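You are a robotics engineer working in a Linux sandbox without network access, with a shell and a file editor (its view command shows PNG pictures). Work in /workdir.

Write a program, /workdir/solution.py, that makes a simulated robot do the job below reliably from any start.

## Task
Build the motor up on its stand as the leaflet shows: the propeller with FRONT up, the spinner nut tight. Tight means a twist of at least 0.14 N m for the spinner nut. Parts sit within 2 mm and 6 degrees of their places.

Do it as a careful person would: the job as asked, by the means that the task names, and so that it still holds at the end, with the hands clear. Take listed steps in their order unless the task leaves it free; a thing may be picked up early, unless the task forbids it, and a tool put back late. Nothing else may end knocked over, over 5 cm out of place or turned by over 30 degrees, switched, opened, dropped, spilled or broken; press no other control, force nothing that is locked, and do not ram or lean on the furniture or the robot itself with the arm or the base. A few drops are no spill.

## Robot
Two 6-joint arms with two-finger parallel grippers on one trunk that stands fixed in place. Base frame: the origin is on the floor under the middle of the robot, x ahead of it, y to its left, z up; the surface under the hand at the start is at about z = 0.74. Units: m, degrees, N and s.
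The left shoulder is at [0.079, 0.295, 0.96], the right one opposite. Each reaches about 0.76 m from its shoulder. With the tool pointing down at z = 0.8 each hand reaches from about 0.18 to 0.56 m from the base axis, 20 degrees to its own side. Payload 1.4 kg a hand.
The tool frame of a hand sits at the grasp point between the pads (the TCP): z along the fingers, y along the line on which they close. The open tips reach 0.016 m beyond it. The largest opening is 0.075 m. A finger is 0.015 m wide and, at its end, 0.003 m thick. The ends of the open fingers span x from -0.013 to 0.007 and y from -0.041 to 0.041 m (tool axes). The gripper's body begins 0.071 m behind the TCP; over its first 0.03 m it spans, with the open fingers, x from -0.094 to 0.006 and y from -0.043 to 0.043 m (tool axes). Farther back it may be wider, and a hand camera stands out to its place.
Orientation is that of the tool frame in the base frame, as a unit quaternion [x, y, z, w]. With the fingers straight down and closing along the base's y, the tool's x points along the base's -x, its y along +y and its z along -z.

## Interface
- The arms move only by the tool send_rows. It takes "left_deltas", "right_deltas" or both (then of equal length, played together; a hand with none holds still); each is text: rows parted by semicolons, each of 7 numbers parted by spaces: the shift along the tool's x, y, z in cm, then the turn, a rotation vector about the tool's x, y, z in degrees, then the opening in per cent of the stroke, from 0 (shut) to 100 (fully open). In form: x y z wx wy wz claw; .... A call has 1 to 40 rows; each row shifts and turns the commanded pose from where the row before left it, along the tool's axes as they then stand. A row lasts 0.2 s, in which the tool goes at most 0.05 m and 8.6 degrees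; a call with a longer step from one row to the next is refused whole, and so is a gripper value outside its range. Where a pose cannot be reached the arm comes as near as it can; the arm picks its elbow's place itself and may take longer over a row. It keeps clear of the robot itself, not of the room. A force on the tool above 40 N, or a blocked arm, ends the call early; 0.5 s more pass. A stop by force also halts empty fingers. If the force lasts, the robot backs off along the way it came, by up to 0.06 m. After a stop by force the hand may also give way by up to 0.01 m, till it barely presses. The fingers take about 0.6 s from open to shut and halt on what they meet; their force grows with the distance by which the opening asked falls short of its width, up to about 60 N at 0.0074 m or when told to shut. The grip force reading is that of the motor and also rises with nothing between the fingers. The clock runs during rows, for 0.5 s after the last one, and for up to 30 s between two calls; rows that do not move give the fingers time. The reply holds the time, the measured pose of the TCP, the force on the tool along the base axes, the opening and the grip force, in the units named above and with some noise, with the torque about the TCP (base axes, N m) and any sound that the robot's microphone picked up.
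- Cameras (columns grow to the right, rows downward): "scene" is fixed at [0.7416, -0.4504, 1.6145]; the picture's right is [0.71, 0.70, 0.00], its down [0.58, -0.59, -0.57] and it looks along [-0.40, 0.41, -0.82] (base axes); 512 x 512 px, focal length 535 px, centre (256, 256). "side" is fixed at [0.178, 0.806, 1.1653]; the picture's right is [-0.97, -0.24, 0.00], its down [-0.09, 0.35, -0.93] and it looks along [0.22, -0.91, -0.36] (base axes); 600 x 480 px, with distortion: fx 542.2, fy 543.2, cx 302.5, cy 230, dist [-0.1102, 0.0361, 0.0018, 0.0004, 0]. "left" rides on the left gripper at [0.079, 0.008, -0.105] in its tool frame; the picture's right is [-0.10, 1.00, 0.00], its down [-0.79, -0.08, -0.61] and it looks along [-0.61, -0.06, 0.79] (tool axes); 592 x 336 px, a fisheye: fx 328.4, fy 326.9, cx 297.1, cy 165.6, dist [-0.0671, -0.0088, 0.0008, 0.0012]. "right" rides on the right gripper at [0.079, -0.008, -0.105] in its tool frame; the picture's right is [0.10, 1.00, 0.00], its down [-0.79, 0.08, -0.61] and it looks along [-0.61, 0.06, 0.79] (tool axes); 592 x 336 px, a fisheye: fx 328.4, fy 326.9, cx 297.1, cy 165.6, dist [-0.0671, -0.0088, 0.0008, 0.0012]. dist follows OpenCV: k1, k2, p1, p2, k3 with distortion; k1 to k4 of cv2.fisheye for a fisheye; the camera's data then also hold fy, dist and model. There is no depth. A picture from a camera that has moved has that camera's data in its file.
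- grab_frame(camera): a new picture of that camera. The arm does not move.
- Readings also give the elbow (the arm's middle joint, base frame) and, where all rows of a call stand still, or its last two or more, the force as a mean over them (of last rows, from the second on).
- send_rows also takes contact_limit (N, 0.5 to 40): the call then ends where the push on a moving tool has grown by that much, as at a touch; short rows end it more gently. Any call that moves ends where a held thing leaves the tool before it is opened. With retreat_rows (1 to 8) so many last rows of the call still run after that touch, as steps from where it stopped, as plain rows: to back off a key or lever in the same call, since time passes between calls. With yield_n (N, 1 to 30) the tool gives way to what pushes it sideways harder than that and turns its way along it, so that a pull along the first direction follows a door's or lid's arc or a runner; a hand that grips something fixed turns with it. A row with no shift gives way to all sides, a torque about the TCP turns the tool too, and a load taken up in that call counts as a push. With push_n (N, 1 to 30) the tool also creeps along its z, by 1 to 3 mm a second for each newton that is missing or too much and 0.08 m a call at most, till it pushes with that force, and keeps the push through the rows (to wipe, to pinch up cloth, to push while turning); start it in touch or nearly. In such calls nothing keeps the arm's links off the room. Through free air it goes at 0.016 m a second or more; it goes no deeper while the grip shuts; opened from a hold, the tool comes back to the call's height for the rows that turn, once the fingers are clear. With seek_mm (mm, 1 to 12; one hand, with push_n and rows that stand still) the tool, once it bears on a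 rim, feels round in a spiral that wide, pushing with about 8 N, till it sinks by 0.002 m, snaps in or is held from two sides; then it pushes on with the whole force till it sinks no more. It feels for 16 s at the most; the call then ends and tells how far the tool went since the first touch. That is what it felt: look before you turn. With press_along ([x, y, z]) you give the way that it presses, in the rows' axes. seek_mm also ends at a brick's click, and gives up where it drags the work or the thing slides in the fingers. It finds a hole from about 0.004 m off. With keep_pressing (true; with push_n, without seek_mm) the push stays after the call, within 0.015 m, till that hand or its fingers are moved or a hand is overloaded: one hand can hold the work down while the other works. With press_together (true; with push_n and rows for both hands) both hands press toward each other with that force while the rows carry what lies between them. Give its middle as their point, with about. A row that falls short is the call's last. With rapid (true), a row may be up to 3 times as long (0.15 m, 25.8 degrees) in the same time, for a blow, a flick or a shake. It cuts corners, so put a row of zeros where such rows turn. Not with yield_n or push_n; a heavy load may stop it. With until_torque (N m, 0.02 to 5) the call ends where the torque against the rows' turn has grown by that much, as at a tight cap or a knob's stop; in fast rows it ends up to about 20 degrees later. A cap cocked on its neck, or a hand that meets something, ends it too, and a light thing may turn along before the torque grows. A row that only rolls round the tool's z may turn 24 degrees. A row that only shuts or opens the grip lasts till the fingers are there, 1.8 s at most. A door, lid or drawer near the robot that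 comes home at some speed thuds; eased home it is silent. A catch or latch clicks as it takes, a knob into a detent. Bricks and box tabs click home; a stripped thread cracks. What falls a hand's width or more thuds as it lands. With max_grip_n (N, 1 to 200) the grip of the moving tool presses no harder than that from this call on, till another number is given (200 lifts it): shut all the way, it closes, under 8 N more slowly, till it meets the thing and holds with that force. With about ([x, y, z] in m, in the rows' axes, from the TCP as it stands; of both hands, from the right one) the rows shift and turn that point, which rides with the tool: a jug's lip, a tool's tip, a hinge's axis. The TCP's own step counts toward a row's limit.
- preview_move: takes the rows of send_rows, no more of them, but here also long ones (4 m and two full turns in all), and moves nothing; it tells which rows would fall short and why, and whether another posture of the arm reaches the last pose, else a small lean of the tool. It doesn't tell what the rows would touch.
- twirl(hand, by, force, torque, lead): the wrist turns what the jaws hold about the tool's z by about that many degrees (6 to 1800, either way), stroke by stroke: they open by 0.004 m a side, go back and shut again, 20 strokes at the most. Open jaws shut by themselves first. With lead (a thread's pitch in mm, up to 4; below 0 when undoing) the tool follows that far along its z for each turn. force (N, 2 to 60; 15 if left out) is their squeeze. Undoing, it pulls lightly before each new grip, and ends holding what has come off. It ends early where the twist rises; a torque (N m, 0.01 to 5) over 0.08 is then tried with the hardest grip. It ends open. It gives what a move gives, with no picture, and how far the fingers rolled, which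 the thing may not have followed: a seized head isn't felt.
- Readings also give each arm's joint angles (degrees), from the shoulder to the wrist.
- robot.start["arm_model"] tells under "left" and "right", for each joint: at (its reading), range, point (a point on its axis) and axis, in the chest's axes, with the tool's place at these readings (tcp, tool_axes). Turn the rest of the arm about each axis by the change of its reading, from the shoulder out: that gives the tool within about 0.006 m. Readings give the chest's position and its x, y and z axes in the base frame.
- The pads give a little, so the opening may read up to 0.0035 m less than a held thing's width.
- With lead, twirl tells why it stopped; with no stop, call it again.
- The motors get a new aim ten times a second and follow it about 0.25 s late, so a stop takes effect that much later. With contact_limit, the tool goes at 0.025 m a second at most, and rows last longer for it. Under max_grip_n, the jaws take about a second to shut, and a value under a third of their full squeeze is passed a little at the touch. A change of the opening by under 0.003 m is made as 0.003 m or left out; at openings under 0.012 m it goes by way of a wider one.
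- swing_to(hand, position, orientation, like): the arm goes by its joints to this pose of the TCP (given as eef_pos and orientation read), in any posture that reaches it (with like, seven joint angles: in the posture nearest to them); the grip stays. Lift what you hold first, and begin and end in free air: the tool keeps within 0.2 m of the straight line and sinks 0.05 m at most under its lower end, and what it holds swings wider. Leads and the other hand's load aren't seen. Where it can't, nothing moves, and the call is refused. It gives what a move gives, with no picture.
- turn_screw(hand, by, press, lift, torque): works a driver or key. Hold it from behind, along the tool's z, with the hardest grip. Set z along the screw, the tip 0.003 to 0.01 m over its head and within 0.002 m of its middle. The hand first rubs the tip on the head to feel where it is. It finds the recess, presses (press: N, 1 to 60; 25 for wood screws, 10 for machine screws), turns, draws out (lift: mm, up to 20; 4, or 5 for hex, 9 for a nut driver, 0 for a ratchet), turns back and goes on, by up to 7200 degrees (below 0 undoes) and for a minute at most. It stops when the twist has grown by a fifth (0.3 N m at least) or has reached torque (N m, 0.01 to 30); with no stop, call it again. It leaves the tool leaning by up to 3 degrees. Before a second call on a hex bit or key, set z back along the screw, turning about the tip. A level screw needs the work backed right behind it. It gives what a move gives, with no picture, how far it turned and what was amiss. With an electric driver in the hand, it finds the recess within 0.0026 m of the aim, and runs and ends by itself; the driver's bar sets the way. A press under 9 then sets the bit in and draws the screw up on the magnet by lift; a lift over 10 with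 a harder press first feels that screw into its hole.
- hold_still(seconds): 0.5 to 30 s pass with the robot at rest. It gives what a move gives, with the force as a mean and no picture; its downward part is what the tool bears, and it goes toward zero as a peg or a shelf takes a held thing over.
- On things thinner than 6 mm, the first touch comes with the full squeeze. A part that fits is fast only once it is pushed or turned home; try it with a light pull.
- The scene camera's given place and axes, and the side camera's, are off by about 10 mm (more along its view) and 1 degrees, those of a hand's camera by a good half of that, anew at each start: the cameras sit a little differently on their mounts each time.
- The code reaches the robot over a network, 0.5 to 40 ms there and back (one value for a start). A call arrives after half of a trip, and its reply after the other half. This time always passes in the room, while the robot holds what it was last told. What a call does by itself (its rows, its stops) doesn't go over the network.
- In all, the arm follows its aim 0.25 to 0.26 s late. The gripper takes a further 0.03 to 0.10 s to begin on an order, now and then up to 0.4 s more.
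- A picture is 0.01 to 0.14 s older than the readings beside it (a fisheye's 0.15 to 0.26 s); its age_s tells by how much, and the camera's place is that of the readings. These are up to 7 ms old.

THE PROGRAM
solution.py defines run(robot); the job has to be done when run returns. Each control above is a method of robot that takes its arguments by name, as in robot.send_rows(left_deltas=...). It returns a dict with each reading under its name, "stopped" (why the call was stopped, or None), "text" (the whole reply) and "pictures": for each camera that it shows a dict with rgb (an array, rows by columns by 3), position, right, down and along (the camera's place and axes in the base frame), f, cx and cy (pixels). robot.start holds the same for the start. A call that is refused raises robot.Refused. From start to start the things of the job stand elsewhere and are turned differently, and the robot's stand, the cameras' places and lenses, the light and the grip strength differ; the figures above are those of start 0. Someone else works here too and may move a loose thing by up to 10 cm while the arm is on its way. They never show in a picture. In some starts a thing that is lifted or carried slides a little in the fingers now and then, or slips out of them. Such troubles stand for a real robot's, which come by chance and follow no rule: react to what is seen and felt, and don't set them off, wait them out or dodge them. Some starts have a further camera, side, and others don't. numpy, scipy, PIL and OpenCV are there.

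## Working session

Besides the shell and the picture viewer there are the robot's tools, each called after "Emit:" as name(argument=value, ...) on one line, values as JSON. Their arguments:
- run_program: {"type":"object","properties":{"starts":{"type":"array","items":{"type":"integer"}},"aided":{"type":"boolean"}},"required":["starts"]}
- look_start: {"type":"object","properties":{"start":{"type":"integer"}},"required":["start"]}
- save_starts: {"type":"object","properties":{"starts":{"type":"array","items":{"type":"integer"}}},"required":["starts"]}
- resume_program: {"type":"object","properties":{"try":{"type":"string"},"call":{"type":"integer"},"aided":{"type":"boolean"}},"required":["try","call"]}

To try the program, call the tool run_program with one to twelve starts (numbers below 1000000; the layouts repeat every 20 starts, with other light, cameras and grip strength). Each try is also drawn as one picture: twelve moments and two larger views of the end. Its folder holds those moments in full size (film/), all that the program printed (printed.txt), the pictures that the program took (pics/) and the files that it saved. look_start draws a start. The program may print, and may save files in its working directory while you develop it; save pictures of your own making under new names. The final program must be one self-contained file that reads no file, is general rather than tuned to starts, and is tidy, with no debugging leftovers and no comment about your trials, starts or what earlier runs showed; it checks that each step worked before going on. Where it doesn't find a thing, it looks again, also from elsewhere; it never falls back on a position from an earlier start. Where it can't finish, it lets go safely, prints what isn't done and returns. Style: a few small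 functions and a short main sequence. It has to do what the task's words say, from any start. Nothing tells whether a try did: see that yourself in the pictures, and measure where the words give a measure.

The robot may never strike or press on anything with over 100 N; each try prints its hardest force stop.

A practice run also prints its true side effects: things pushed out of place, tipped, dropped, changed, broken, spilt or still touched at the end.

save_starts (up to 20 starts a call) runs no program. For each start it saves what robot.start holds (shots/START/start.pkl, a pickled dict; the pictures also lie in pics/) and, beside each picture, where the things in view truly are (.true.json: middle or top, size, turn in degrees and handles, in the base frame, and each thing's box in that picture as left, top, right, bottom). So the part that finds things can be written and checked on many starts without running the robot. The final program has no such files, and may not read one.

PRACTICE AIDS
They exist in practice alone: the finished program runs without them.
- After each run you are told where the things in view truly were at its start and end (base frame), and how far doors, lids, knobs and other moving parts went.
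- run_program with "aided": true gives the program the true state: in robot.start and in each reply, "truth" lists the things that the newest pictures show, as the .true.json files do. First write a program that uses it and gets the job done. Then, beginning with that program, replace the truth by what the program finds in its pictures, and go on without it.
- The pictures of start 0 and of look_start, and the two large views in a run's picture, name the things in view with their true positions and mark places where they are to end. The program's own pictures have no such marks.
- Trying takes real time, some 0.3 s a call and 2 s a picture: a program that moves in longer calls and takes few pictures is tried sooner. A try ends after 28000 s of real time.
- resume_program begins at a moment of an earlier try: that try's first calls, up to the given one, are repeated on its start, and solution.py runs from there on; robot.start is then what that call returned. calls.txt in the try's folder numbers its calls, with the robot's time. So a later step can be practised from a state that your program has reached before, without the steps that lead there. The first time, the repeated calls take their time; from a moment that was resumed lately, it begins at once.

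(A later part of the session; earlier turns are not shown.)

```bash
cd /workdir && ls && cat src/c_job.py
```

```text
__pycache__
dev
pics
runs
shots
solution.py
src
start0
view


# ---------------------------------------------------------------- the hands

TIP = np.array([0.001, 0.0, 0.016])
TRAVEL_HEIGHT = 0.19
BEAM = (0.195, 0.142)    # front and top of the robot's own crossbeam


def hand(point, pitch, yaw):
    """The tool's pose with the fingertips at a point, pointing down and by pitch degrees toward yaw."""
    turn = Rotation.from_euler('yz', [180 - pitch, yaw], degrees=True).as_matrix()
    return pose(point - turn @ TIP, turn)


def steepest(arm, point, yaw, pitch=0):
    """The pose at a point with the least pitch that the arm can reach."""
    while pitch < 50 and not arm.reaches(hand(point + UP * 0.01, pitch, yaw)):
        pitch += 5
    return hand(point, pitch, yaw)


def overhead(arm, point):
    return steepest(arm, np.r_[point[:2], TRAVEL_HEIGHT], arm.bearing(point))


def backed(tool, distance):
    return tool @ pose(-UP * distance)


def raised(tool, height):
    """The pose with its fingertips at least that high."""
    return moved(tool, UP * max(0, height - apply(tool, TIP)[2]))


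def travel(arm, target):
    """Takes an empty hand to a pose, over the top of everything."""
    arm.move(*(overhead(arm, apply(end, TIP)) for end in (arm.tool, target)), target, speed=0.2)


def hand_points(opening):
    """Points on the fingers, the gripper's body and its camera, in the tool's axes."""
    edge = resampled(np.array([(7, 3, 16), (-6, 3, 16), (-38, 14, -29), (-60, 21, -45), (-98, 25, -57),
                               (-98, 25, -90), (7, 25, -90), (7, 25, -55), (7, 13.5, -25)]) * MM, 6 * MM)
    finger = np.vstack([edge, edge * [1, 0, 1]]) + [0, opening / 2, 0]
    camera = (np.array(list(np.ndindex(3, 3, 3))) * 18 + [70, -18, -135]) * MM
    return np.vstack([finger, finger * [1, -1, 1], camera])


def clearance(points, posts):
    """How far points keep from the robot's beam and from upright cylinders (x, y, radius, top)."""
    beside = np.linalg.norm(points[:, None, :2] - posts[:, :2], axis=2) - posts[:, 2]
    return min(np.maximum(beside, points[:, 2:] - posts[:, 3]).min(), (points[:, ::2] - BEAM).max(1).min())


def facing(where, yaw):
    """The pose turned about its own z so that its x points toward yaw."""
    side = unit(np.cross(where[:3, 2], [np.cos(np.radians(yaw)), np.sin(np.radians(yaw)), 0]))
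    return pose(where[:3, 3], np.column_stack([np.cross(side, where[:3, 2]), side, where[:3, 2]]))


def inspect(arm, point):
    """Two close pictures of a point, from different sides."""
    arm.opening, views = STROKE, []
    for turn in (-25, 25):
        arm.move(backed(steepest(arm, point, arm.bearing(point) + turn, 15), 0.06))
        views.append(arm.look())
    return views


# ---------------------------------------------------------------- the bench

class Bench:
    """The arms, the stand's axis and where the loose parts were last seen."""

    def __init__(self, robot):
        self.arms = self.left, self.right = Arm(robot, 'left'), Arm(robot, 'right')
        self.places, self.axis, self.blades, self.busy = {}, None, None, None

    def park(self, arm):
        travel(arm, overhead(arm, arm.shoulder * [1, 1.15, 0] + [0.25, 0, 0]))

    def use(self, arm):
        """Makes room for this arm."""
        if self.busy not in (arm, None):
            self.park(self.busy)
        self.busy = arm
        return arm

    def nearest(self, point):
        return sorted(self.arms, key=lambda arm: np.linalg.norm(arm.shoulder - point))

    def agree(self):
        """Lets both arms count the grid's lines from the same one."""
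        for arm in self.arms:
            self.park(arm)
            arm.look()
        self.right.base[:2, 3] += np.round((self.left.drift - self.right.drift)[:2] / GRID) * GRID

    def survey(self, shapes):
        """Looks over the whole bench for these things, from new places as long as one is missing."""
        views = []
        for shift in ((0, 0), (0.06, 0.07), (-0.05, -0.1)):
            for arm, side in zip(self.arms, (1, -1)):
                self.use(arm).opening = 0
                for x, y in np.array([(0.33, 0.1), (0.45, 0.1), (0.46, 0.34), (0.33, 0.34)]) + shift:
                    travel(arm, overhead(arm, np.array([x, y * side, 0])))
                    views.append(arm.look())
            for shape in shapes:
                self.places.pop(shape, None)
            for shape in shapes:
                where = find(shape, views, self.places.values())
                if where is not None:
                    self.places[shape] = where
            missing = [shape.name for shape in shapes if shape not in self.places]
            if not missing:
                return
        raise Trouble('not found: ' + ', '.join(missing))

    def locate(self, shape):
        """Takes a close look at a loose part, and searches anew if it is no longer there."""
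        for _ in range(4):
            point = apply(self.places[shape], UP * shape.top)
            arm = self.use(self.nearest(point)[0])
            travel(arm, overhead(arm, point))
            views = inspect(arm, point)
            where, fit = refine(shape, views, self.places[shape], (3, 0, 0))
            log_fit('locate', shape, views, where, fit)  #DBG
            leaning, better = refine(shape, views, where, (4, 5, 12))
            log_fit('leaning', shape, views, leaning, better)  #DBG
            if better[0] > fit[0] + 0.12:
                where, fit = leaning, better
            if merit(fit, 2) > 0.35:
                self.places[shape] = facing(where, blade_yaw(views, where)) if shape is PROPELLER else where
                return views
            self.survey(list(self.places))
        raise Trouble(f'no clear sight of the {shape.name}')

    def posts(self, but):
        """What stands in a hand's way, as upright cylinders."""
        posts = [(*self.axis[:2], 0.075, 0.012), (*self.axis[:2], 0.025, 0.126)]
        for shape, where in self.places.items():
            if shape is not but:
                posts += [(*apply(where, UP * z * MM)[:2], r * MM, where[2, 3] + z * MM)
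                          for piece in shape.pieces for r, z in piece]
        return np.array(posts)


# ---------------------------------------------------------------- putting parts on

@dataclass(frozen=True)
class Step:
    shape: Shape
    grip: float     # height of the fingertips above the part's foot
    entry: float    # height of its foot as it meets the post or shaft
    seat: float     # and when it is home


STEPS = [Step(shape, *np.array(heights) * MM) for shape, *heights in (
    (STATOR, 6, 84, 58), (BELL, 10, 82, 59), (HUB, 1.5, 125, 89), (BACKPLATE, -2, 125, 97),
    (PROPELLER, 2, 125, 102), (WASHER, -1.5, 125, 113), (NUT, 4.5, 126, 125))]


def yaw_on_stand(bench, arm, shape):
    """The blades are to point away from the robot, which leaves both sides free, and lie between the fingers."""
    if shape is PROPELLER:
        x, y, _ = bench.axis - (bench.left.shoulder + bench.right.shoulder) / 2
        return np.degrees(np.arctan2(y, x))
    return bench.blades if shape is WASHER else arm.bearing(bench.axis)


def choose_grip(bench, step):
    """The arm, the hand's pitch and the yaw to take a part with: in reach, and clear of its neighbours."""
    where, posts = bench.places[step.shape], bench.posts(step.shape)
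    points = hand_points(min(STROKE, 2 * step.shape.radius + 0.024))
    for arm in bench.nearest(where[:3, 3]):
        bearing, options = arm.bearing(where[:3, 3]), []
        yaws = bearing + np.arange(-105, 106, 15)
        if step.shape is PROPELLER:
            yaws = np.degrees(np.arctan2(where[1, 0], where[0, 0])) + np.array([-180, 0, 180])
        for pitch in (15, 22, 30, 38, 45):
            above = bench.axis + UP * (step.entry + step.grip + 0.02)
            if arm.reaches(hand(above, pitch, yaw_on_stand(bench, arm, step.shape))):
                for yaw in yaws:
                    tool = facing(where, yaw) @ hand(UP * step.grip, pitch, 0)
                    room = min(clearance(apply(tool, points), posts), 0.015)
                    options.append((pitch + abs(yaw - bearing) / 4 - room * 4000, pitch, yaw, tool))
        for _, pitch, yaw, tool in sorted(options, key=lambda option: option[0]):
            if arm.reaches(tool, moved(tool, UP * 0.04)):
                log('GRIP', step.shape.name, arm.side, pitch, yaw, bearing, 'room', clearance(apply(tool, points), posts))  #DBG
                return arm, pitch, yaw
    raise Trouble(f'the {step.shape.name} is out of reach')


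def pick(bench, step):
    """Takes a part and returns the arm that holds it."""
    shape = step.shape
    bench.locate(shape)
    arm, pitch, yaw = choose_grip(bench, step)
    where, grip = facing(bench.places[shape], yaw), hand(UP * step.grip, pitch, 0)
    if arm is not bench.busy:
        travel(bench.use(arm), overhead(arm, where[:3, 3]))
    arm.opening = min(STROKE, 2 * shape.radius + 0.024)
    ready = where @ hand(UP * (shape.height + 0.012), pitch, 0)
    arm.move(raised(ready, 0.1), ready)
    arm.settle(ready)
    view = arm.look()
    where, fit = refine(shape, [view], where, (2, 0, 0))
    log_fit('ready', shape, [view], where, fit)  #DBG
    if merit(fit, 1) < 0.25:
        raise Trouble(f'the {shape.name} has moved')
    arm.settle(where @ grip, tries=4)
    arm.grip(0, max_grip_n=50)
    if abs(arm.width - 2 * shape.radius) > 4 * MM:
        raise Trouble(f'the fingers missed the {shape.name}')
    view = arm.look()
    where, fit = refine(shape, [view], where, (1.5, 0, 0))
    log_fit('gripped', shape, [view], where, fit)  #DBG
    log('held', (inverse(arm.tool) @ where)[:3, 3] * 1e3, arm.width * 1e3)  #DBG
    bench.places[shape] = where
    arm.held = inverse(arm.tool) @ where
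    return arm


def carry(arm, goal):
    """Lifts the held part and brings it over a pose."""
    arm.move(moved(arm.tool, UP * 0.03), speed=0.04)
    ends = [moved(end, UP * (0.16 - end[2, 3])) for end in (arm.part, goal)]
    arm.move(*(arm.holding(where) for where in [*ends, moved(goal, UP * 0.03)]))


def check_grip(arm, shape):
    """Sees how far the held part has slid in the fingers."""
    view = arm.look()
    log_fit('assumed', shape, [view], *refine(shape, [view], arm.part, (0, 0, 0)))  #DBG
    where, fit = refine(shape, [view], arm.part, (0, 3, 0))
    log_fit('carried', shape, [view], where, fit)  #DBG
    log_fit('free', shape, [view], *refine(shape, [view], where, (1.5, 1.5, 6)))  #DBG
    log('SLID', shape.name, (where - arm.part)[2, 3] * 1e3, arm.width * 1e3)  #DBG
    arm.held = inverse(arm.tool) @ where


def land(arm, goal):
    """Hovers until the shoulder alone would bring the part to its goal, then lowers it by that one joint."""
    def miss():
        offset = (arm.part - goal)[:3, 3]
        return np.linalg.norm(offset - way / way[2] * offset[2])

    swing = arm.chain.forward(arm.joints)[1][:, 1]
    way = swing[:3] + np.cross(swing[3:], (arm.part - arm.tool)[:3, 3])
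    for allowed in np.linspace(0.5, 1.3, 10) * MM:
        arm.settle(arm.holding(moved(goal, way / way[2] * 0.004)))
        if miss() < allowed and arm.look() and miss() < allowed + 0.2 * MM:
            break
    log('land', allowed * 1e3, miss() * 1e3, (inverse(goal) @ arm.part)[:3, 3] * 1e3)  #DBG
    arm.heading = np.eye(6)[1]
    path = arm.aim + np.outer(np.linspace(0, 0.012, 8) / -way[2], arm.heading)
    arm.aim = path[-1]
    arm.send(path + arm.heading * FRICTION)


def enter(arm, step, goal):
    """Gets the held part's hole onto the post or shaft, feeling a little short of it and beyond if need be."""
    for ahead in np.array([-0.5, -0.5, -2.5, 1.5, -4.5, 3.5]) * MM:
        aim = goal @ pose([ahead, 0, 0])
        arm.settle(arm.holding(moved(aim, UP * 0.022)))
        check_grip(arm, step.shape)
        land(arm, aim)
        for press in (1.5, 2.5, None):
            log('ENTER', step.shape.name, (inverse(goal) @ arm.part)[:3, 3] * 1e3)  #DBG
            if arm.part[2, 3] < max(step.entry - 0.003, step.seat + 0.002):
                return
            if press:
                arm.wiggle(arm.holding(aim), size=2, press=press)
    raise Trouble(f'the {step.shape.name} does not go on')


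def release(arm):
    arm.wiggle(arm.tool, size=1)
    arm.held = None
    arm.grip(arm.width + 0.016)
    arm.move(moved(arm.tool, UP * 0.03), speed=0.05)
    arm.move(raised(arm.tool, 0.17))


def put_on(bench, step, arm):
    """Carries a held part to the stand, slides it down to its seat and lets go."""
    seat = facing(pose(bench.axis + UP * step.seat), yaw_on_stand(bench, arm, step.shape))
    entry = moved(seat, UP * (step.entry - step.seat))
    carry(arm, entry)
    enter(arm, step, entry)
    for press in (2, 6):
        arm.wiggle(arm.holding(seat), speed=0.025, size=1.8, press=press)
        log('DOWN', (inverse(seat) @ arm.part)[:3, 3] * 1e3)  #DBG
        if arm.part[2, 3] < step.seat + 0.002:
            break
    release(arm)


def put_back(bench, shape):
    """Frees the busy hand: what it still holds goes back to where it came from."""
    arm = bench.busy
    if arm.held is not None and arm.width > 0.003:
        carry(arm, bench.places[shape])
        arm.settle(arm.holding(moved(bench.places[shape], UP * 0.02)), tries=2)
        check_grip(arm, shape)
        arm.wiggle(arm.holding(bench.places[shape]), speed=0.025, size=1.8, press=1)
    release(arm)


def is_seated(bench, arm, shape, seat):
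    """Whether close pictures show the part on the stand at this height. They also update the axis."""
    views = inspect(arm, bench.axis + UP * max(seat + shape.top, 0.11))
    where, fit = refine(shape, views, pose(bench.axis + UP * seat), (2, 2, 0))
    log_fit('seated', shape, views, where, fit)  #DBG
    log('SEAT', shape.name, (where[:3, 3] - bench.axis - UP * seat) * 1e3)  #DBG
    if merit(fit, 2) < 0.25 or abs(where[2, 3] - seat) > 2.5 * MM:
        return False
    if shape is PROPELLER:
        bench.blades = (blade_yaw(views, where) + 90) % 180 - 90
    bench.axis[:2] += (where[:2, 3] - bench.axis[:2]) * 0.5
    return True


def fit_part(bench, step):
    """Gets one part onto the stand, starting over after a mishap."""
    for _ in range(5):
        try:
            put_on(bench, step, pick(bench, step))
        except Trouble as trouble:
            print(f'With the {step.shape.name}: {trouble}')
            log('TROUBLE', trouble)  #DBG
            bench.busy.look(); log('true', true_place(step.shape))  #DBG
            if 'not found' in str(trouble): raise  #DBG
            put_back(bench, step.shape)
        travel(bench.busy, overhead(bench.busy, bench.axis))
        if is_seated(bench, bench.busy, step.shape, step.seat):
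            del bench.places[step.shape]
            return
    raise Trouble(f'the {step.shape.name} is not seated')


# ---------------------------------------------------------------- tightening the nut

THREAD, NUT_HOME = 1.25 * MM, 0.117


def hold_bell(bench, arm, yaw):
    """Grips the bell from the side, under the blades, since the rotor would turn with the nut."""
    grip = hand(bench.axis + UP * 0.069, 70, yaw)
    away = -unit(grip[:3, 2] * [1, 1, 0])
    arm.opening = STROKE
    travel(arm, hand(bench.axis + away * 0.12 + UP * 0.17, 30, yaw))
    arm.move(hand(bench.axis + away * 0.08 + UP * 0.11, 55, yaw))
    arm.look()
    arm.move(backed(grip, 0.045))
    arm.settle(backed(grip, 0.04))
    view = arm.look()
    where, fit = refine(BELL, [view], pose(bench.axis + UP * STEPS[1].seat), (3, 2, 0))
    log_fit('hold', BELL, [view], where, fit)  #DBG
    grip = moved(grip, (where[:3, 3] - bench.axis) * [1, 1, 0] - away * 0.003)
    arm.settle(grip, tries=3)
    arm.grip(0, max_grip_n=40)
    view = arm.look()  #DBG
    log_fit('held', BELL, [view], *refine(BELL, [view], where, (3, 2, 0)))  #DBG
    if abs(arm.width - 2 * BELL.radius) > 4 * MM:
        raise Trouble('the fingers missed the bell')


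def leave_bell(arm):
    arm.grip(STROKE)
    arm.move(backed(arm.tool, 0.06), speed=0.05)
    arm.move(raised(backed(arm.tool, 0.02), 0.17))


def arc(bench, height, yaws):
    """Poses of the hand that turns the nut. It leans back to keep clear of the hand on the bell."""
    return [facing(pose(bench.axis + UP * height), yaw) @ hand(np.array([0.001, 0, 0.0065]), 40, 0) for yaw in yaws]


def tighten(bench):
    turner, holder = bench.nearest(bench.axis)
    side = 1 if turner is bench.left else -1
    hold_bell(bench, bench.use(holder), bench.blades + 90 * side)
    height = STEPS[-1].seat
    yaws = [yaw for yaw in bench.blades - 85 * side + np.arange(40, -41, -10)
            if turner.reaches(*arc(bench, height + 0.005, [yaw]))]
    log('YAWS', yaws)  #DBG
    turner.opening = 0.04
    start = arc(bench, height, [np.mean(yaws)])[0]
    travel(turner, backed(start, 0.09))
    turner.move(backed(start, 0.03))
    turner.settle(backed(start, 0.025))
    turner.look()
    turner.settle(start, tries=2)
    turner.grip(0.034)
    turner.move(*arc(bench, height, yaws[len(yaws) // 2::-1]))
    for stroke in range(60):
        if stroke % 6 == 0:
            view = turner.look()
            log_fit('stroke', NUT, [view], *refine(NUT, [view], pose(bench.axis + UP * height), (0.5, 2, 0)))  #DBG
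            turner.settle(arc(bench, height, yaws)[0], tries=2)
        turner.grip(0, max_grip_n=30)
        try:
            turner.move(*arc(bench, height - 0.002, yaws), until_torque=0.15)
        except Trouble:
            pass
        holder.read(turner.reply)
        log('TWIST', stroke, turner.twist, holder.twist, holder.width * 1e3, turner.width * 1e3, turner.reply['stopped'])  #DBG
        tight = min(turner.twist, (turner.twist - holder.twist) / 2) > 0.2
        turner.grip(0.034)
        if tight:
            break
        height = max(NUT_HOME, height - THREAD * np.ptp(yaws) / 360)
        now = np.degrees(np.arctan2(turner.tool[1, 2], turner.tool[0, 2]))
        turner.move(*arc(bench, height, np.linspace(now, yaws[0], 9)))
    else:
        raise Trouble('the nut does not get tight')
    leave_bell(holder)
    bench.use(turner)
    turner.move(raised(turner.tool, 0.17), speed=0.05)
    if not is_seated(bench, turner, NUT, NUT_HOME):
        raise Trouble('the nut is not home')


def run(robot):
    note_truth(robot.start)  #DBG
    bench = Bench(robot)
    try:
        bench.agree()
        bench.survey([STAND] + [step.shape for step in STEPS])
        bench.axis = bench.places.pop(STAND)[:3, 3]
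        for step in STEPS:
            fit_part(bench, step)
        tighten(bench)
        bench.use(None)
        print('Done.')
    except Trouble as trouble:
        print('Not done:', trouble)
        log('TROUBLE', trouble)  #DBG
        bench.busy.look()  #DBG
    finally:  #DBG
        dump()  #DBG
```

```bash
cd /workdir && cat src/a_vision.py
```

```text
"""Builds the motor up on its stand: stator, bell, drive hub, backplate, propeller, washer, nut.

All places are in the board's frame: z = 0 on its top, x and y along its printed grid. The grid
tells the true pose of a hand camera in each picture, which corrects the arm's own readings.
Lengths are in metres; poses are 4 x 4 matrices.
"""
from dataclasses import dataclass
from functools import cached_property

import cv2
import numpy as np
from scipy import ndimage
from scipy.spatial.transform import Rotation

log_fit = lambda *a: None  #DBG
MM = 0.001
GRID = 0.05
BOARD_HEIGHT = 0.752
UP = np.array([0.0, 0.0, 1.0])
PLAN_STEP = 0.003
PLAN = np.mgrid[0.18:0.72:PLAN_STEP, -0.6:0.6:PLAN_STEP]    # the part of the bench within the arms' reach


# ---------------------------------------------------------------- the parts

@dataclass(frozen=True)
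class Shape:
    """A round thing, in mm above its foot."""
    name: str
    colour: str
    patch: tuple          # half length, half width and height of the patch of its colour
    pieces: tuple         # bottom first, each a convex stack of (radius, height) rings
    marks: tuple = ()     # rings that show on top faces
    rest: float = 0.0     # height of its foot where it is laid out (m)

    @property
    def radius(self):
        return max(r for r, _ in self.pieces[0]) * MM

    @property
    def height(self):
        return self.pieces[0][-1][1] * MM

    @property
    def top(self):
        return self.pieces[-1][-1][1] * MM


BLADE, PEG = 0.14, 0.012
STAND = Shape('stand', 'grey', (55, 55, 8),
              (((25, 50), (25, 56)), ((10, 58),), ((7, 58), (7, 82.7), (6, 84))), ((3, 83.6),))
STATOR = Shape('stator', 'copper', (19, 19, 21),
               (((20.1, 2), (20.1, 20), (17.5, 21.7)),), ((11, 22), (7.2, 21.6)))
BELL = Shape('bell', 'red', (24, 24, 24),
             (((25, 0), (25, 27.5), (22.6, 30)), ((3.9, 30), (3.9, 66.2), (3.3, 67))), ((22.6, 30),))
HUB = Shape('drive hub', 'yellow', (12, 12, 7), (((13, 0), (13, 7.8)),), ((12.8, 8), (4.4, 7.8)), PEG)
BACKPLATE = Shape('backplate', 'blue', (22, 22, 4), (((23, 0), (23, 4.8)),), ((22.8, 5), (4.4, 4.8)), PEG)
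PROPELLER = Shape('propeller', 'orange', (140, 11, 6), (((11.1, 0), (11.1, 10.5)),), ((11, 10.5), (4.2, 10.5)), PEG)
WASHER = Shape('washer', 'metal', (11, 11, 3), (((12, 0), (12, 3.8)),), ((11.9, 3.9), (4.5, 3.9)), PEG)
NUT = Shape('spinner nut', 'metal', (9, 9, 27),
            (((12.6, 0), (12.8, 12), (11.8, 21), (9.9, 27), (7.6, 31), (4.6, 34), (1.8, 35.4)),))


# ---------------------------------------------------------------- geometry

def unit(v):
    return v / (np.linalg.norm(v, axis=-1, keepdims=True) + 1e-12)


def pose(position=(0, 0, 0), turn=(0, 0, 0)):
    """A pose from a position and a rotation vector or matrix."""
    result = np.eye(4)
    result[:3, :3] = turn if np.ndim(turn) == 2 else Rotation.from_rotvec(turn).as_matrix()
    result[:3, 3] = position
    return result


def inverse(a):
    return pose(-a[:3, 3] @ a[:3, :3], a[:3, :3].T)


def apply(a, points):
    return np.asarray(points) @ a[:3, :3].T + a[:3, 3]


def moved(a, shift=(0, 0, 0), turn=(0, 0, 0), about=None):
    """The pose turned about a point (its own origin if none is given), then shifted."""
    about = a[:3, 3] if about is None else np.asarray(about)
    return pose(about + shift, turn) @ pose(-about) @ a


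def difference(a, b):
    """The shift and the rotation vector that take pose b to pose a."""
    return np.r_[a[:3, 3] - b[:3, 3], Rotation.from_matrix(a[:3, :3] @ b[:3, :3].T).as_rotvec()]


def maximise(score, spread, rounds=10, count=250):
    """Cross-entropy search around zero; score(candidates, fine) rates many candidates at once."""
    rng = np.random.default_rng(0)
    mean, cov = np.zeros(len(spread)), np.eye(len(spread))
    for step in range(rounds):
        tried = rng.multivariate_normal(mean, cov, count * (4 if step == 0 else 1))
        best = tried[np.argsort(-score(tried * spread, step >= rounds // 3))[:count // 10]]
        mean, cov = best.mean(0), 1.4 * np.cov(best.T) + 0.03 * cov
    return mean * spread


def displaced(points, moves, about):
    """The points under each of many moves (shift, rotation vector) about one point."""
    turns = Rotation.from_rotvec(moves[:, 3:]).as_matrix()
    return (points - about) @ turns.transpose(0, 2, 1) + (about + moves[:, :3])[:, None]


# ---------------------------------------------------------------- pictures

def sample(image, pixels):
    pixels = pixels.astype(np.float32)
    return cv2.remap(image, pixels[..., 0], pixels[..., 1], cv2.INTER_CUBIC)


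def ramp(value, low, high):
    return np.clip((value - low) / (high - low), 0, 1)


class View:
    """A picture of a hand's fisheye camera, with that camera's pose."""

    def __init__(self, picture):
        self.rgb = picture['rgb'].astype(np.float32)
        axes = np.column_stack([picture['right'], picture['down'], picture['along']])
        self.pose = pose(picture['position'], Rotation.from_matrix(axes).as_matrix())
        self.focal = np.array([picture['f'], picture.get('fy', picture['f'])])
        self.centre = np.array([picture['cx'], picture['cy']])
        self.lens = np.r_[np.asarray(picture['dist'])[::-1], 1.0]
        self.grippers = []    # (tool pose, opening) of the hands that may hide things
        self.on_grid = False

    def project(self, points):
        local = (points - self.pose[:3, 3]) @ self.pose[:3, :3]
        off_axis = np.hypot(local[..., 0], local[..., 1]) + 1e-12
        angle = np.minimum(np.arctan2(off_axis, local[..., 2]), 1.5)
        scale = angle * np.polyval(self.lens, angle ** 2) / off_axis
        return local[..., :2] * scale[..., None] * self.focal + self.centre

    def rays(self, pixels):
        """Unit directions in the camera's axes."""
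        flat = (pixels - self.centre) / self.focal
        angle = bent = np.linalg.norm(flat, axis=-1, keepdims=True)
        for _ in range(8):
            angle = bent / np.polyval(self.lens, angle ** 2)
        return np.concatenate([unit(flat) * np.sin(angle), np.cos(angle)], -1)

    def shows(self, points):
        """Which points lie in the picture and not behind a gripper."""
        pixels = self.project(points)
        seen = np.all((pixels > 3) & (pixels < np.array(self.rgb.shape[1::-1]) - 4), axis=-1)
        sight = points[:, None] + unit(self.pose[:3, 3] - points)[:, None] * (
            np.linalg.norm(self.pose[:3, 3] - points, axis=1)[:, None] * np.linspace(0, 0.95, 120) ** 2)[..., None]
        for tool, opening in self.grippers:
            seen &= ~in_gripper(apply(inverse(tool), sight), opening).any(1)
        return seen

    @cached_property
    def tints(self):
        """Logarithms of red, of blue over green and of brightness, all relative to the board's."""
        r, g, b = np.log(cv2.GaussianBlur(self.rgb, (0, 0), 1.2) + 4).transpose(2, 0, 1)
        board = (2 * g - r - b > 0.25) & (g > r) & (g > b) & (g > 3.6)
        return [t - np.median(t[board] if board.any() else t) for t in (r - g, b - g, g)]

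    @cached_property
    def colours(self):
        """For each colour, how much each pixel has it (0 to 1)."""
        red, blue, light = self.tints
        grey = ramp(red + blue, 0.08, 0.25) * ramp(red, 0.75, 0.55) * ramp(blue - red, 0.2, 0.08)
        warm = ramp(red, 0.55, 0.75) * ramp(red, 1.6, 1.35) * ramp(blue, 0.1, -0.1)
        return {
            'green': ramp(np.hypot(red, blue), 0.22, 0.12) * ramp(light, -1.0, -0.7),
            'grey': grey,
            'metal': grey * ramp(light, -0.45, -0.15),
            'red': ramp(red, 0.8, 1.1) * ramp(blue, -0.35, -0.15),
            'orange': warm,
            'copper': warm,
            'yellow': ramp(red, 0.15, 0.3) * ramp(red, 0.8, 0.65) * ramp(blue, -0.25, -0.45),
            'blue': ramp(blue, 0.38, 0.52) * ramp(red, 0.4, 0.25),
        }

    @cached_property
    def edges(self):
        """Coarse and fine maps of edge strength, as vectors at twice the edge normal's angle."""
        gx, gy = (ndimage.gaussian_filter(self.rgb, (0.9, 0.9, 0), order=o) for o in ((0, 1, 0), (1, 0, 0)))
        doubled = np.dstack([(gx * gx - gy * gy).sum(2), (2 * gx * gy).sum(2)])
        strength = np.sqrt(np.linalg.norm(doubled, axis=2))
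        around = cv2.GaussianBlur(strength, (0, 0), 4) + 1.5 * np.median(strength)
        fine = unit(doubled) * np.sqrt(strength / around)[..., None] / 1.5
        return cv2.GaussianBlur(fine, (0, 0), 1.5), fine


def in_gripper(points, opening):
    """Which points (tool axes) lie in a finger or the gripper's body, with a little margin."""
    x, y, back = points[..., 0], np.abs(points[..., 1]) - opening / 2, 0.017 - points[..., 2]
    finger = (back > 0) & (x > -0.008 - 0.72 * back) & (y > -0.0005) & (y < 0.004 + 0.1 * back + 4 * back ** 2)
    body = (back > 0.078) & (x > -0.12)
    return (finger | body) & (x < 0.008) & (y < 0.026) & (back < 0.25)


# ---------------------------------------------------------------- the camera on its mount

FINGER_OUTLINE = np.array([(-37.8, 0, -29), (-6.2, 0, 16), (6.9, 0, 16), (6.9, 2.7, 16),
                           (6.7, 7.3, -9.7), (6.7, 13.5, -25)]) * MM


def find_mount(view, nominal, opening):
    """The camera's true pose in the tool's frame, from the outline of the dark fingers."""
    view.pose = nominal
    points, ahead = [], []
    for side in (-1, 1):
        corners = (FINGER_OUTLINE + [0, opening / 2, 0]) * [1, side, 1]
        for a, b, count in zip(corners, corners[1:], (16, 6, 4, 10, 10)):
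            points += [a + (b - a) * (i + 0.5) / count for i in range(count)]
            ahead += [unit(b - a) * side * 1e-4] * count
    points = np.array(points)
    normals = unit(view.project(points + ahead) - view.project(points))[:, ::-1] * [1, -1]
    slopes = [np.dstack([ndimage.gaussian_filter(view.rgb[..., 1], blur, order=o) for o in ((0, 1), (1, 0))])
              for blur in (2.5, 0.9)]
    slopes = [s / np.sqrt(np.linalg.norm(s, axis=2, keepdims=True) + 0.5) for s in slopes]

    def score(moves, fine):
        pixels = view.project(displaced(points, moves, np.zeros(3)))
        return (sample(slopes[fine], pixels) * normals).sum(-1).mean(1) - 100 * (moves[:, 3:] ** 2).sum(1)

    move = maximise(score, np.array([8, 5, 8, 5, 5, 5]) * 1e-3, rounds=14, count=1000)
    return inverse(pose(move[:3], move[3:])) @ nominal


# ---------------------------------------------------------------- the camera over the grid

def grid_points(view):
    """Pixels on the board's thin bright lines, their normals and their weights."""
    grey = np.log(view.rgb @ np.float32([0.3, 0.55, 0.15]) + 8)
    gx, gy, gxx, gyy, gxy = (ndimage.gaussian_filter(grey, 1.2, order=o)
                             for o in ((0, 1), (1, 0), (0, 2), (2, 0), (1, 1)))
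    split = np.hypot((gxx - gyy) / 2, gxy)
    bend = split - (gxx + gyy) / 2
    angle = 0.5 * np.arctan2(-2 * gxy, gyy - gxx)
    normal = np.dstack([np.cos(angle), np.sin(angle)])
    to_crest = normal * ((gx * normal[..., 0] + gy * normal[..., 1]) / np.maximum(bend, 1e-9))[..., None]
    board = ndimage.binary_erosion(view.colours['green'] > 0.3, iterations=4)
    noise = np.median(split[board]) if board.any() else 1.0
    crest = board & (np.abs(to_crest).max(2) <= 0.5) & (bend > 4 * noise) & (split > 1.8 * noise)
    return np.argwhere(crest)[:, ::-1] + to_crest[crest], normal[crest], np.minimum(bend[crest] / noise / 10, 1)


def on_board(camera, rays):
    """Where rays (camera axes) meet the board's plane."""
    world = rays @ camera[:3, :3].T
    return camera[:2, 3] - world[:, :2] * camera[2, 3] / np.minimum(world[:, 2:], -1e-3)


def search_grid(camera, rays, across, pivot):
    """A rough camera pose from one that is some degrees off: the one that makes the lines most regular."""
    def waves(moves):
        turns = Rotation.from_rotvec(moves[:, :3]).as_matrix()
        eye = pivot + turns @ (camera[:3, 3] - pivot) + moves[:, 3:] * UP
        world = rays @ (turns @ camera[:3, :3]).transpose(0, 2, 1)
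        place = eye[:, across] - world[:, np.arange(len(rays)), across] * eye[:, 2:] / np.minimum(world[..., 2], -1e-3)
        return np.exp(2j * np.pi * place / GRID) @ np.eye(2)[across]

    move = maximise(lambda moves, _: np.abs(waves(moves)).sum(1), np.array([0.05, 0.05, 0.05, 0.008]), 6, 1000)
    shift = -np.angle(waves(move[None])[0]) * GRID / (2 * np.pi)
    return moved(camera, np.r_[shift, move[3]], move[:3], pivot)


def fit_grid(view, pivot, rough):
    """Corrects view.pose by the grid. Returns how sure that is (an information matrix), or None."""
    pixels, normals, weights = grid_points(view)
    rays = view.rays(pixels)
    places = on_board(view.pose, rays)
    along = np.abs(unit(on_board(view.pose, view.rays(pixels + normals[:, ::-1] * [1, -1])) - places))
    across = along.argmin(1)
    pixel_size = np.abs(on_board(view.pose, view.rays(pixels + normals)) - places)[np.arange(len(rays)), across]
    usable = (along.min(1) < 0.42) & (pixel_size < 0.003) & (pixel_size > 1e-5)
    if usable.sum() < 150:
        return None
    rays, across, pixel_size, weights = (a[usable] for a in (rays, across, pixel_size, weights))
    some = slice(None, None, len(rays) // 400 + 1)
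    camera = search_grid(view.pose, rays[some], across[some], pivot) if rough else view.pose

    def misses(move):
        place = on_board(moved(camera, move[:3], move[3:], pivot), rays)[np.arange(len(rays)), across]
        return ((place + GRID / 2) % GRID - GRID / 2) / pixel_size

    move = np.zeros(6)
    for width in (20, 16, 12, 9, 6, 4, 3, 2, 1.5, 1.5, 1.5):
        miss = misses(move)
        slope = np.column_stack([misses(move + step) - miss for step in np.eye(6) * 1e-6]) / 1e-6
        weight = weights * ramp((miss / width) ** 2, 1, 0) ** 2 * (np.abs(slope).max(1) < 1e5)
        information = slope.T @ (slope * weight[:, None])
        move -= np.linalg.solve(information + 1e4 * width * np.eye(6), slope.T @ (weight * miss))
    hits = np.abs(misses(move)) < 1
    view.stats = (len(hits), round(hits.mean(), 2), np.bincount(across[hits], minlength=2))  #DBG
    if hits.mean() < 0.55 or np.bincount(across[hits], minlength=2).min() < 30:
        return None
    view.pose, view.on_grid = moved(camera, move[:3], move[3:], pivot), True
    return information


# ---------------------------------------------------------------- parts in pictures

def ring(radius, height, count=72):
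    angle = np.linspace(0, 2 * np.pi, count, endpoint=False)
    return np.column_stack([radius * np.cos(angle), radius * np.sin(angle), np.full(count, height)]) * MM


def resampled(loop, spacing):
    """Evenly spaced points along a closed loop."""
    loop = np.vstack([loop, loop[:1]])
    length = np.r_[0, np.cumsum(np.linalg.norm(np.diff(loop, axis=0), axis=1))]
    at = np.linspace(0, length[-1], max(12, int(length[-1] / spacing)), endpoint=False)
    return np.column_stack([np.interp(at, length, column) for column in loop.T])


class Outline:
    """The edges that a shape at about a given pose shows in a view."""

    def __init__(self, shape, view, where, spacing=1.2 * MM):
        self.shape, self.view, self.about = shape, view, apply(where, UP * shape.height / 2)
        loops, hulls = [], []
        for piece in shape.pieces:
            points = apply(where, np.vstack([ring(*r) for r in piece]))
            pixels = view.project(points).astype(np.float32)
            order = cv2.convexHull(pixels, returnPoints=False)[:, 0]
            loops.append((points[order], piece[-1][1]))
            hulls.append((pixels[order], piece[-1][1]))
        loops += [(apply(where, ring(*mark)), mark[1]) for mark in shape.marks]
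        rows = []
        for index, (loop, top) in enumerate(loops):
            points = resampled(loop, spacing)
            pixels = view.project(points)
            normals = unit(np.roll(pixels, -1, 0) - np.roll(pixels, 1, 0))[:, ::-1] * [1, -1]
            free = [all(cv2.pointPolygonTest(hull, tuple(p), False) < 0 for hull, high in hulls if high > top + 1)
                    for p in pixels]
            rows.append(np.column_stack([points, normals, np.full(len(points), index)])[free])
        rows = np.vstack(rows)
        seen = view.shows(rows[:, :3])
        self.share = seen.mean()
        self.points, self.normals, self.rim = rows[seen, :3], rows[seen, 3:5], rows[seen, 5] == 0

    def rate(self, moves, fine):
        """For each move, how well the edges fit and how well the colour does."""
        pixels = self.view.project(displaced(np.vstack([self.points, self.about]), moves, self.about))
        pixels, middle = pixels[:, :-1], pixels[:, -1:]
        nx, ny = self.normals.T
        edge = (sample(self.view.edges[fine], pixels) * np.column_stack([nx * nx - ny * ny, 2 * nx * ny])).sum(-1)
        colour, rim = self.view.colours[self.shape.colour], pixels[:, self.rim]
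        middle = rim.mean(1, keepdims=True)
        inside = sum(sample(colour, middle + (rim - middle) * k).mean(1) for k in (0.5, 0.8)) / 2
        outside = sample(colour, middle + (rim - middle) * 1.25).mean(1)
        return edge.mean(1), inside - (outside if self.shape is not STAND else 0.3)


def outlines(shape, views, where, **options):
    found = [Outline(shape, view, where, **options) for view in views]
    return [o for o in found if o.share > 0.3 and o.rim.sum() > 5]


def rating(seen, moves, fine, colour_weight):
    rates = [o.rate(moves, fine) for o in seen]
    return np.average([edge + colour_weight * colour for edge, colour in rates], 0, [o.share for o in seen])


def refine(shape, views, where, spread):
    """The best pose near the given one, and its (edge, colour) fit.

    spread: how far off the given one may be, in mm sideways, mm in height and degrees of tilt.
    """
    side, up, tilt = spread[0] * MM, spread[1] * MM, np.radians(spread[2])
    spread = np.array([side, side, up, tilt, tilt, 0])
    for limit in (np.inf, 1):
        seen = outlines(shape, views, where)
        if not seen:
            return where, np.zeros(2)
        move = maximise(lambda moves, fine: rating(seen, moves, fine or limit == 1, 0.1 if fine else 0.6),
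                        np.minimum(spread, limit * np.array([MM, MM, MM, 0.03, 0.03, 1])))
        where = moved(where, move[:3], move[3:], seen[0].about)
    return where, np.average([o.rate(move[None], True) for o in seen], 0, [o.share for o in seen])[:, 0]


def footprints(shape):
    """Filters for a plan of the bench that answer to the shape's patch, one for each way that it may lie."""
    length, width, _ = shape.patch
    x, y = np.mgrid[-55:56, -55:56] * PLAN_STEP / MM
    for angle in np.radians(range(0, 180, 4 if length > width else 180)):
        u, v = x * np.cos(angle) + y * np.sin(angle), y * np.cos(angle) - x * np.sin(angle)
        inside, gap, near = (np.hypot(u / (length + more), v / (width + more)) < 1 for more in (0, 9, 18))
        yield inside / inside.sum() - 2 * (near ^ gap) / (near ^ gap).sum()


def patches(shape, views, count):
    """The places on the bench where the views agree best on a patch of the shape's colour and size."""
    plan = np.dstack([*PLAN, np.full(PLAN.shape[1:], shape.rest + shape.patch[2] * MM)])
    votes, voters = 0, 0.5
    for view in views:
        coarse = plan[2::4, 2::4]
        seen = view.shows(coarse.reshape(-1, 3)).reshape(coarse.shape[:2])
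        seen = cv2.resize(seen.astype(float), plan.shape[1::-1]) > 0.99
        votes, voters = votes + sample(view.colours[shape.colour], view.project(plan)) * seen, voters + seen
    votes = ndimage.white_tophat(votes / voters, int(3 * shape.patch[0] * MM / PLAN_STEP) + 4)
    answer = np.max([cv2.filter2D(votes, -1, kernel) for kernel in footprints(shape)], axis=0)
    peaks = answer == ndimage.maximum_filter(answer, 15)
    return [pose([x, y, shape.rest]) for x, y, _ in plan[peaks][np.argsort(-answer[peaks])[:count]]]


def merit(fit, count):
    """How good an (edge, colour) fit over so many views is."""
    return (fit[0] + 0.2 * fit[1]) * ramp(fit[1], 0.0, 0.08) * count / (count + 0.5)


def find(shape, views, taken):
    """Where the views show a thing standing on the bench, away from the places taken. None if they don't."""
    steps = np.arange(-3 - shape.patch[1] // 6, 4 + shape.patch[1] // 6) * 2 * MM
    moves = np.array([(x, y, 0, 0, 0, 0) for x in steps for y in steps])
    rough = []
    for where in patches(shape, views, 20):
        seen = outlines(shape, views, where, spacing=3 * MM)
        if seen and all(np.linalg.norm((where - other)[:2, 3]) > 0.02 for other in taken):
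            rates = rating(seen, moves, False, 0.2)
            rough.append((rates.max(), len(seen), moved(where, moves[rates.argmax(), :3])))
    best, found = 0.3, None
    for _, count, where in sorted(rough, key=lambda r: -r[0])[:4]:
        where, fit = refine(shape, views, where, (3, 0, 0))
        if merit(fit, count) > best:
            best, found = merit(fit, count), where
            log_fit('find', shape, [o.view for o in outlines(shape, views, where)], where, fit)  #DBG
    return found


def blade_yaw(views, where):
    """The direction of the propeller's blades in degrees, from 0 to 180."""
    angles = np.radians(np.arange(360))
    spokes = np.column_stack([np.cos(angles), np.sin(angles), 0 * angles])[:, None]
    points = where[:3, 3] + UP * PROPELLER.height / 2 + spokes * np.linspace(0.025, 0.95 * BLADE, 12)[:, None]
    votes = sum((sample(view.colours['orange'], view.project(points))
                 * view.shows(points.reshape(-1, 3)).reshape(360, -1)).sum(1) for view in views)
    return ndimage.gaussian_filter1d(votes[:180] + votes[180:], 6, mode='wrap').argmax()
```

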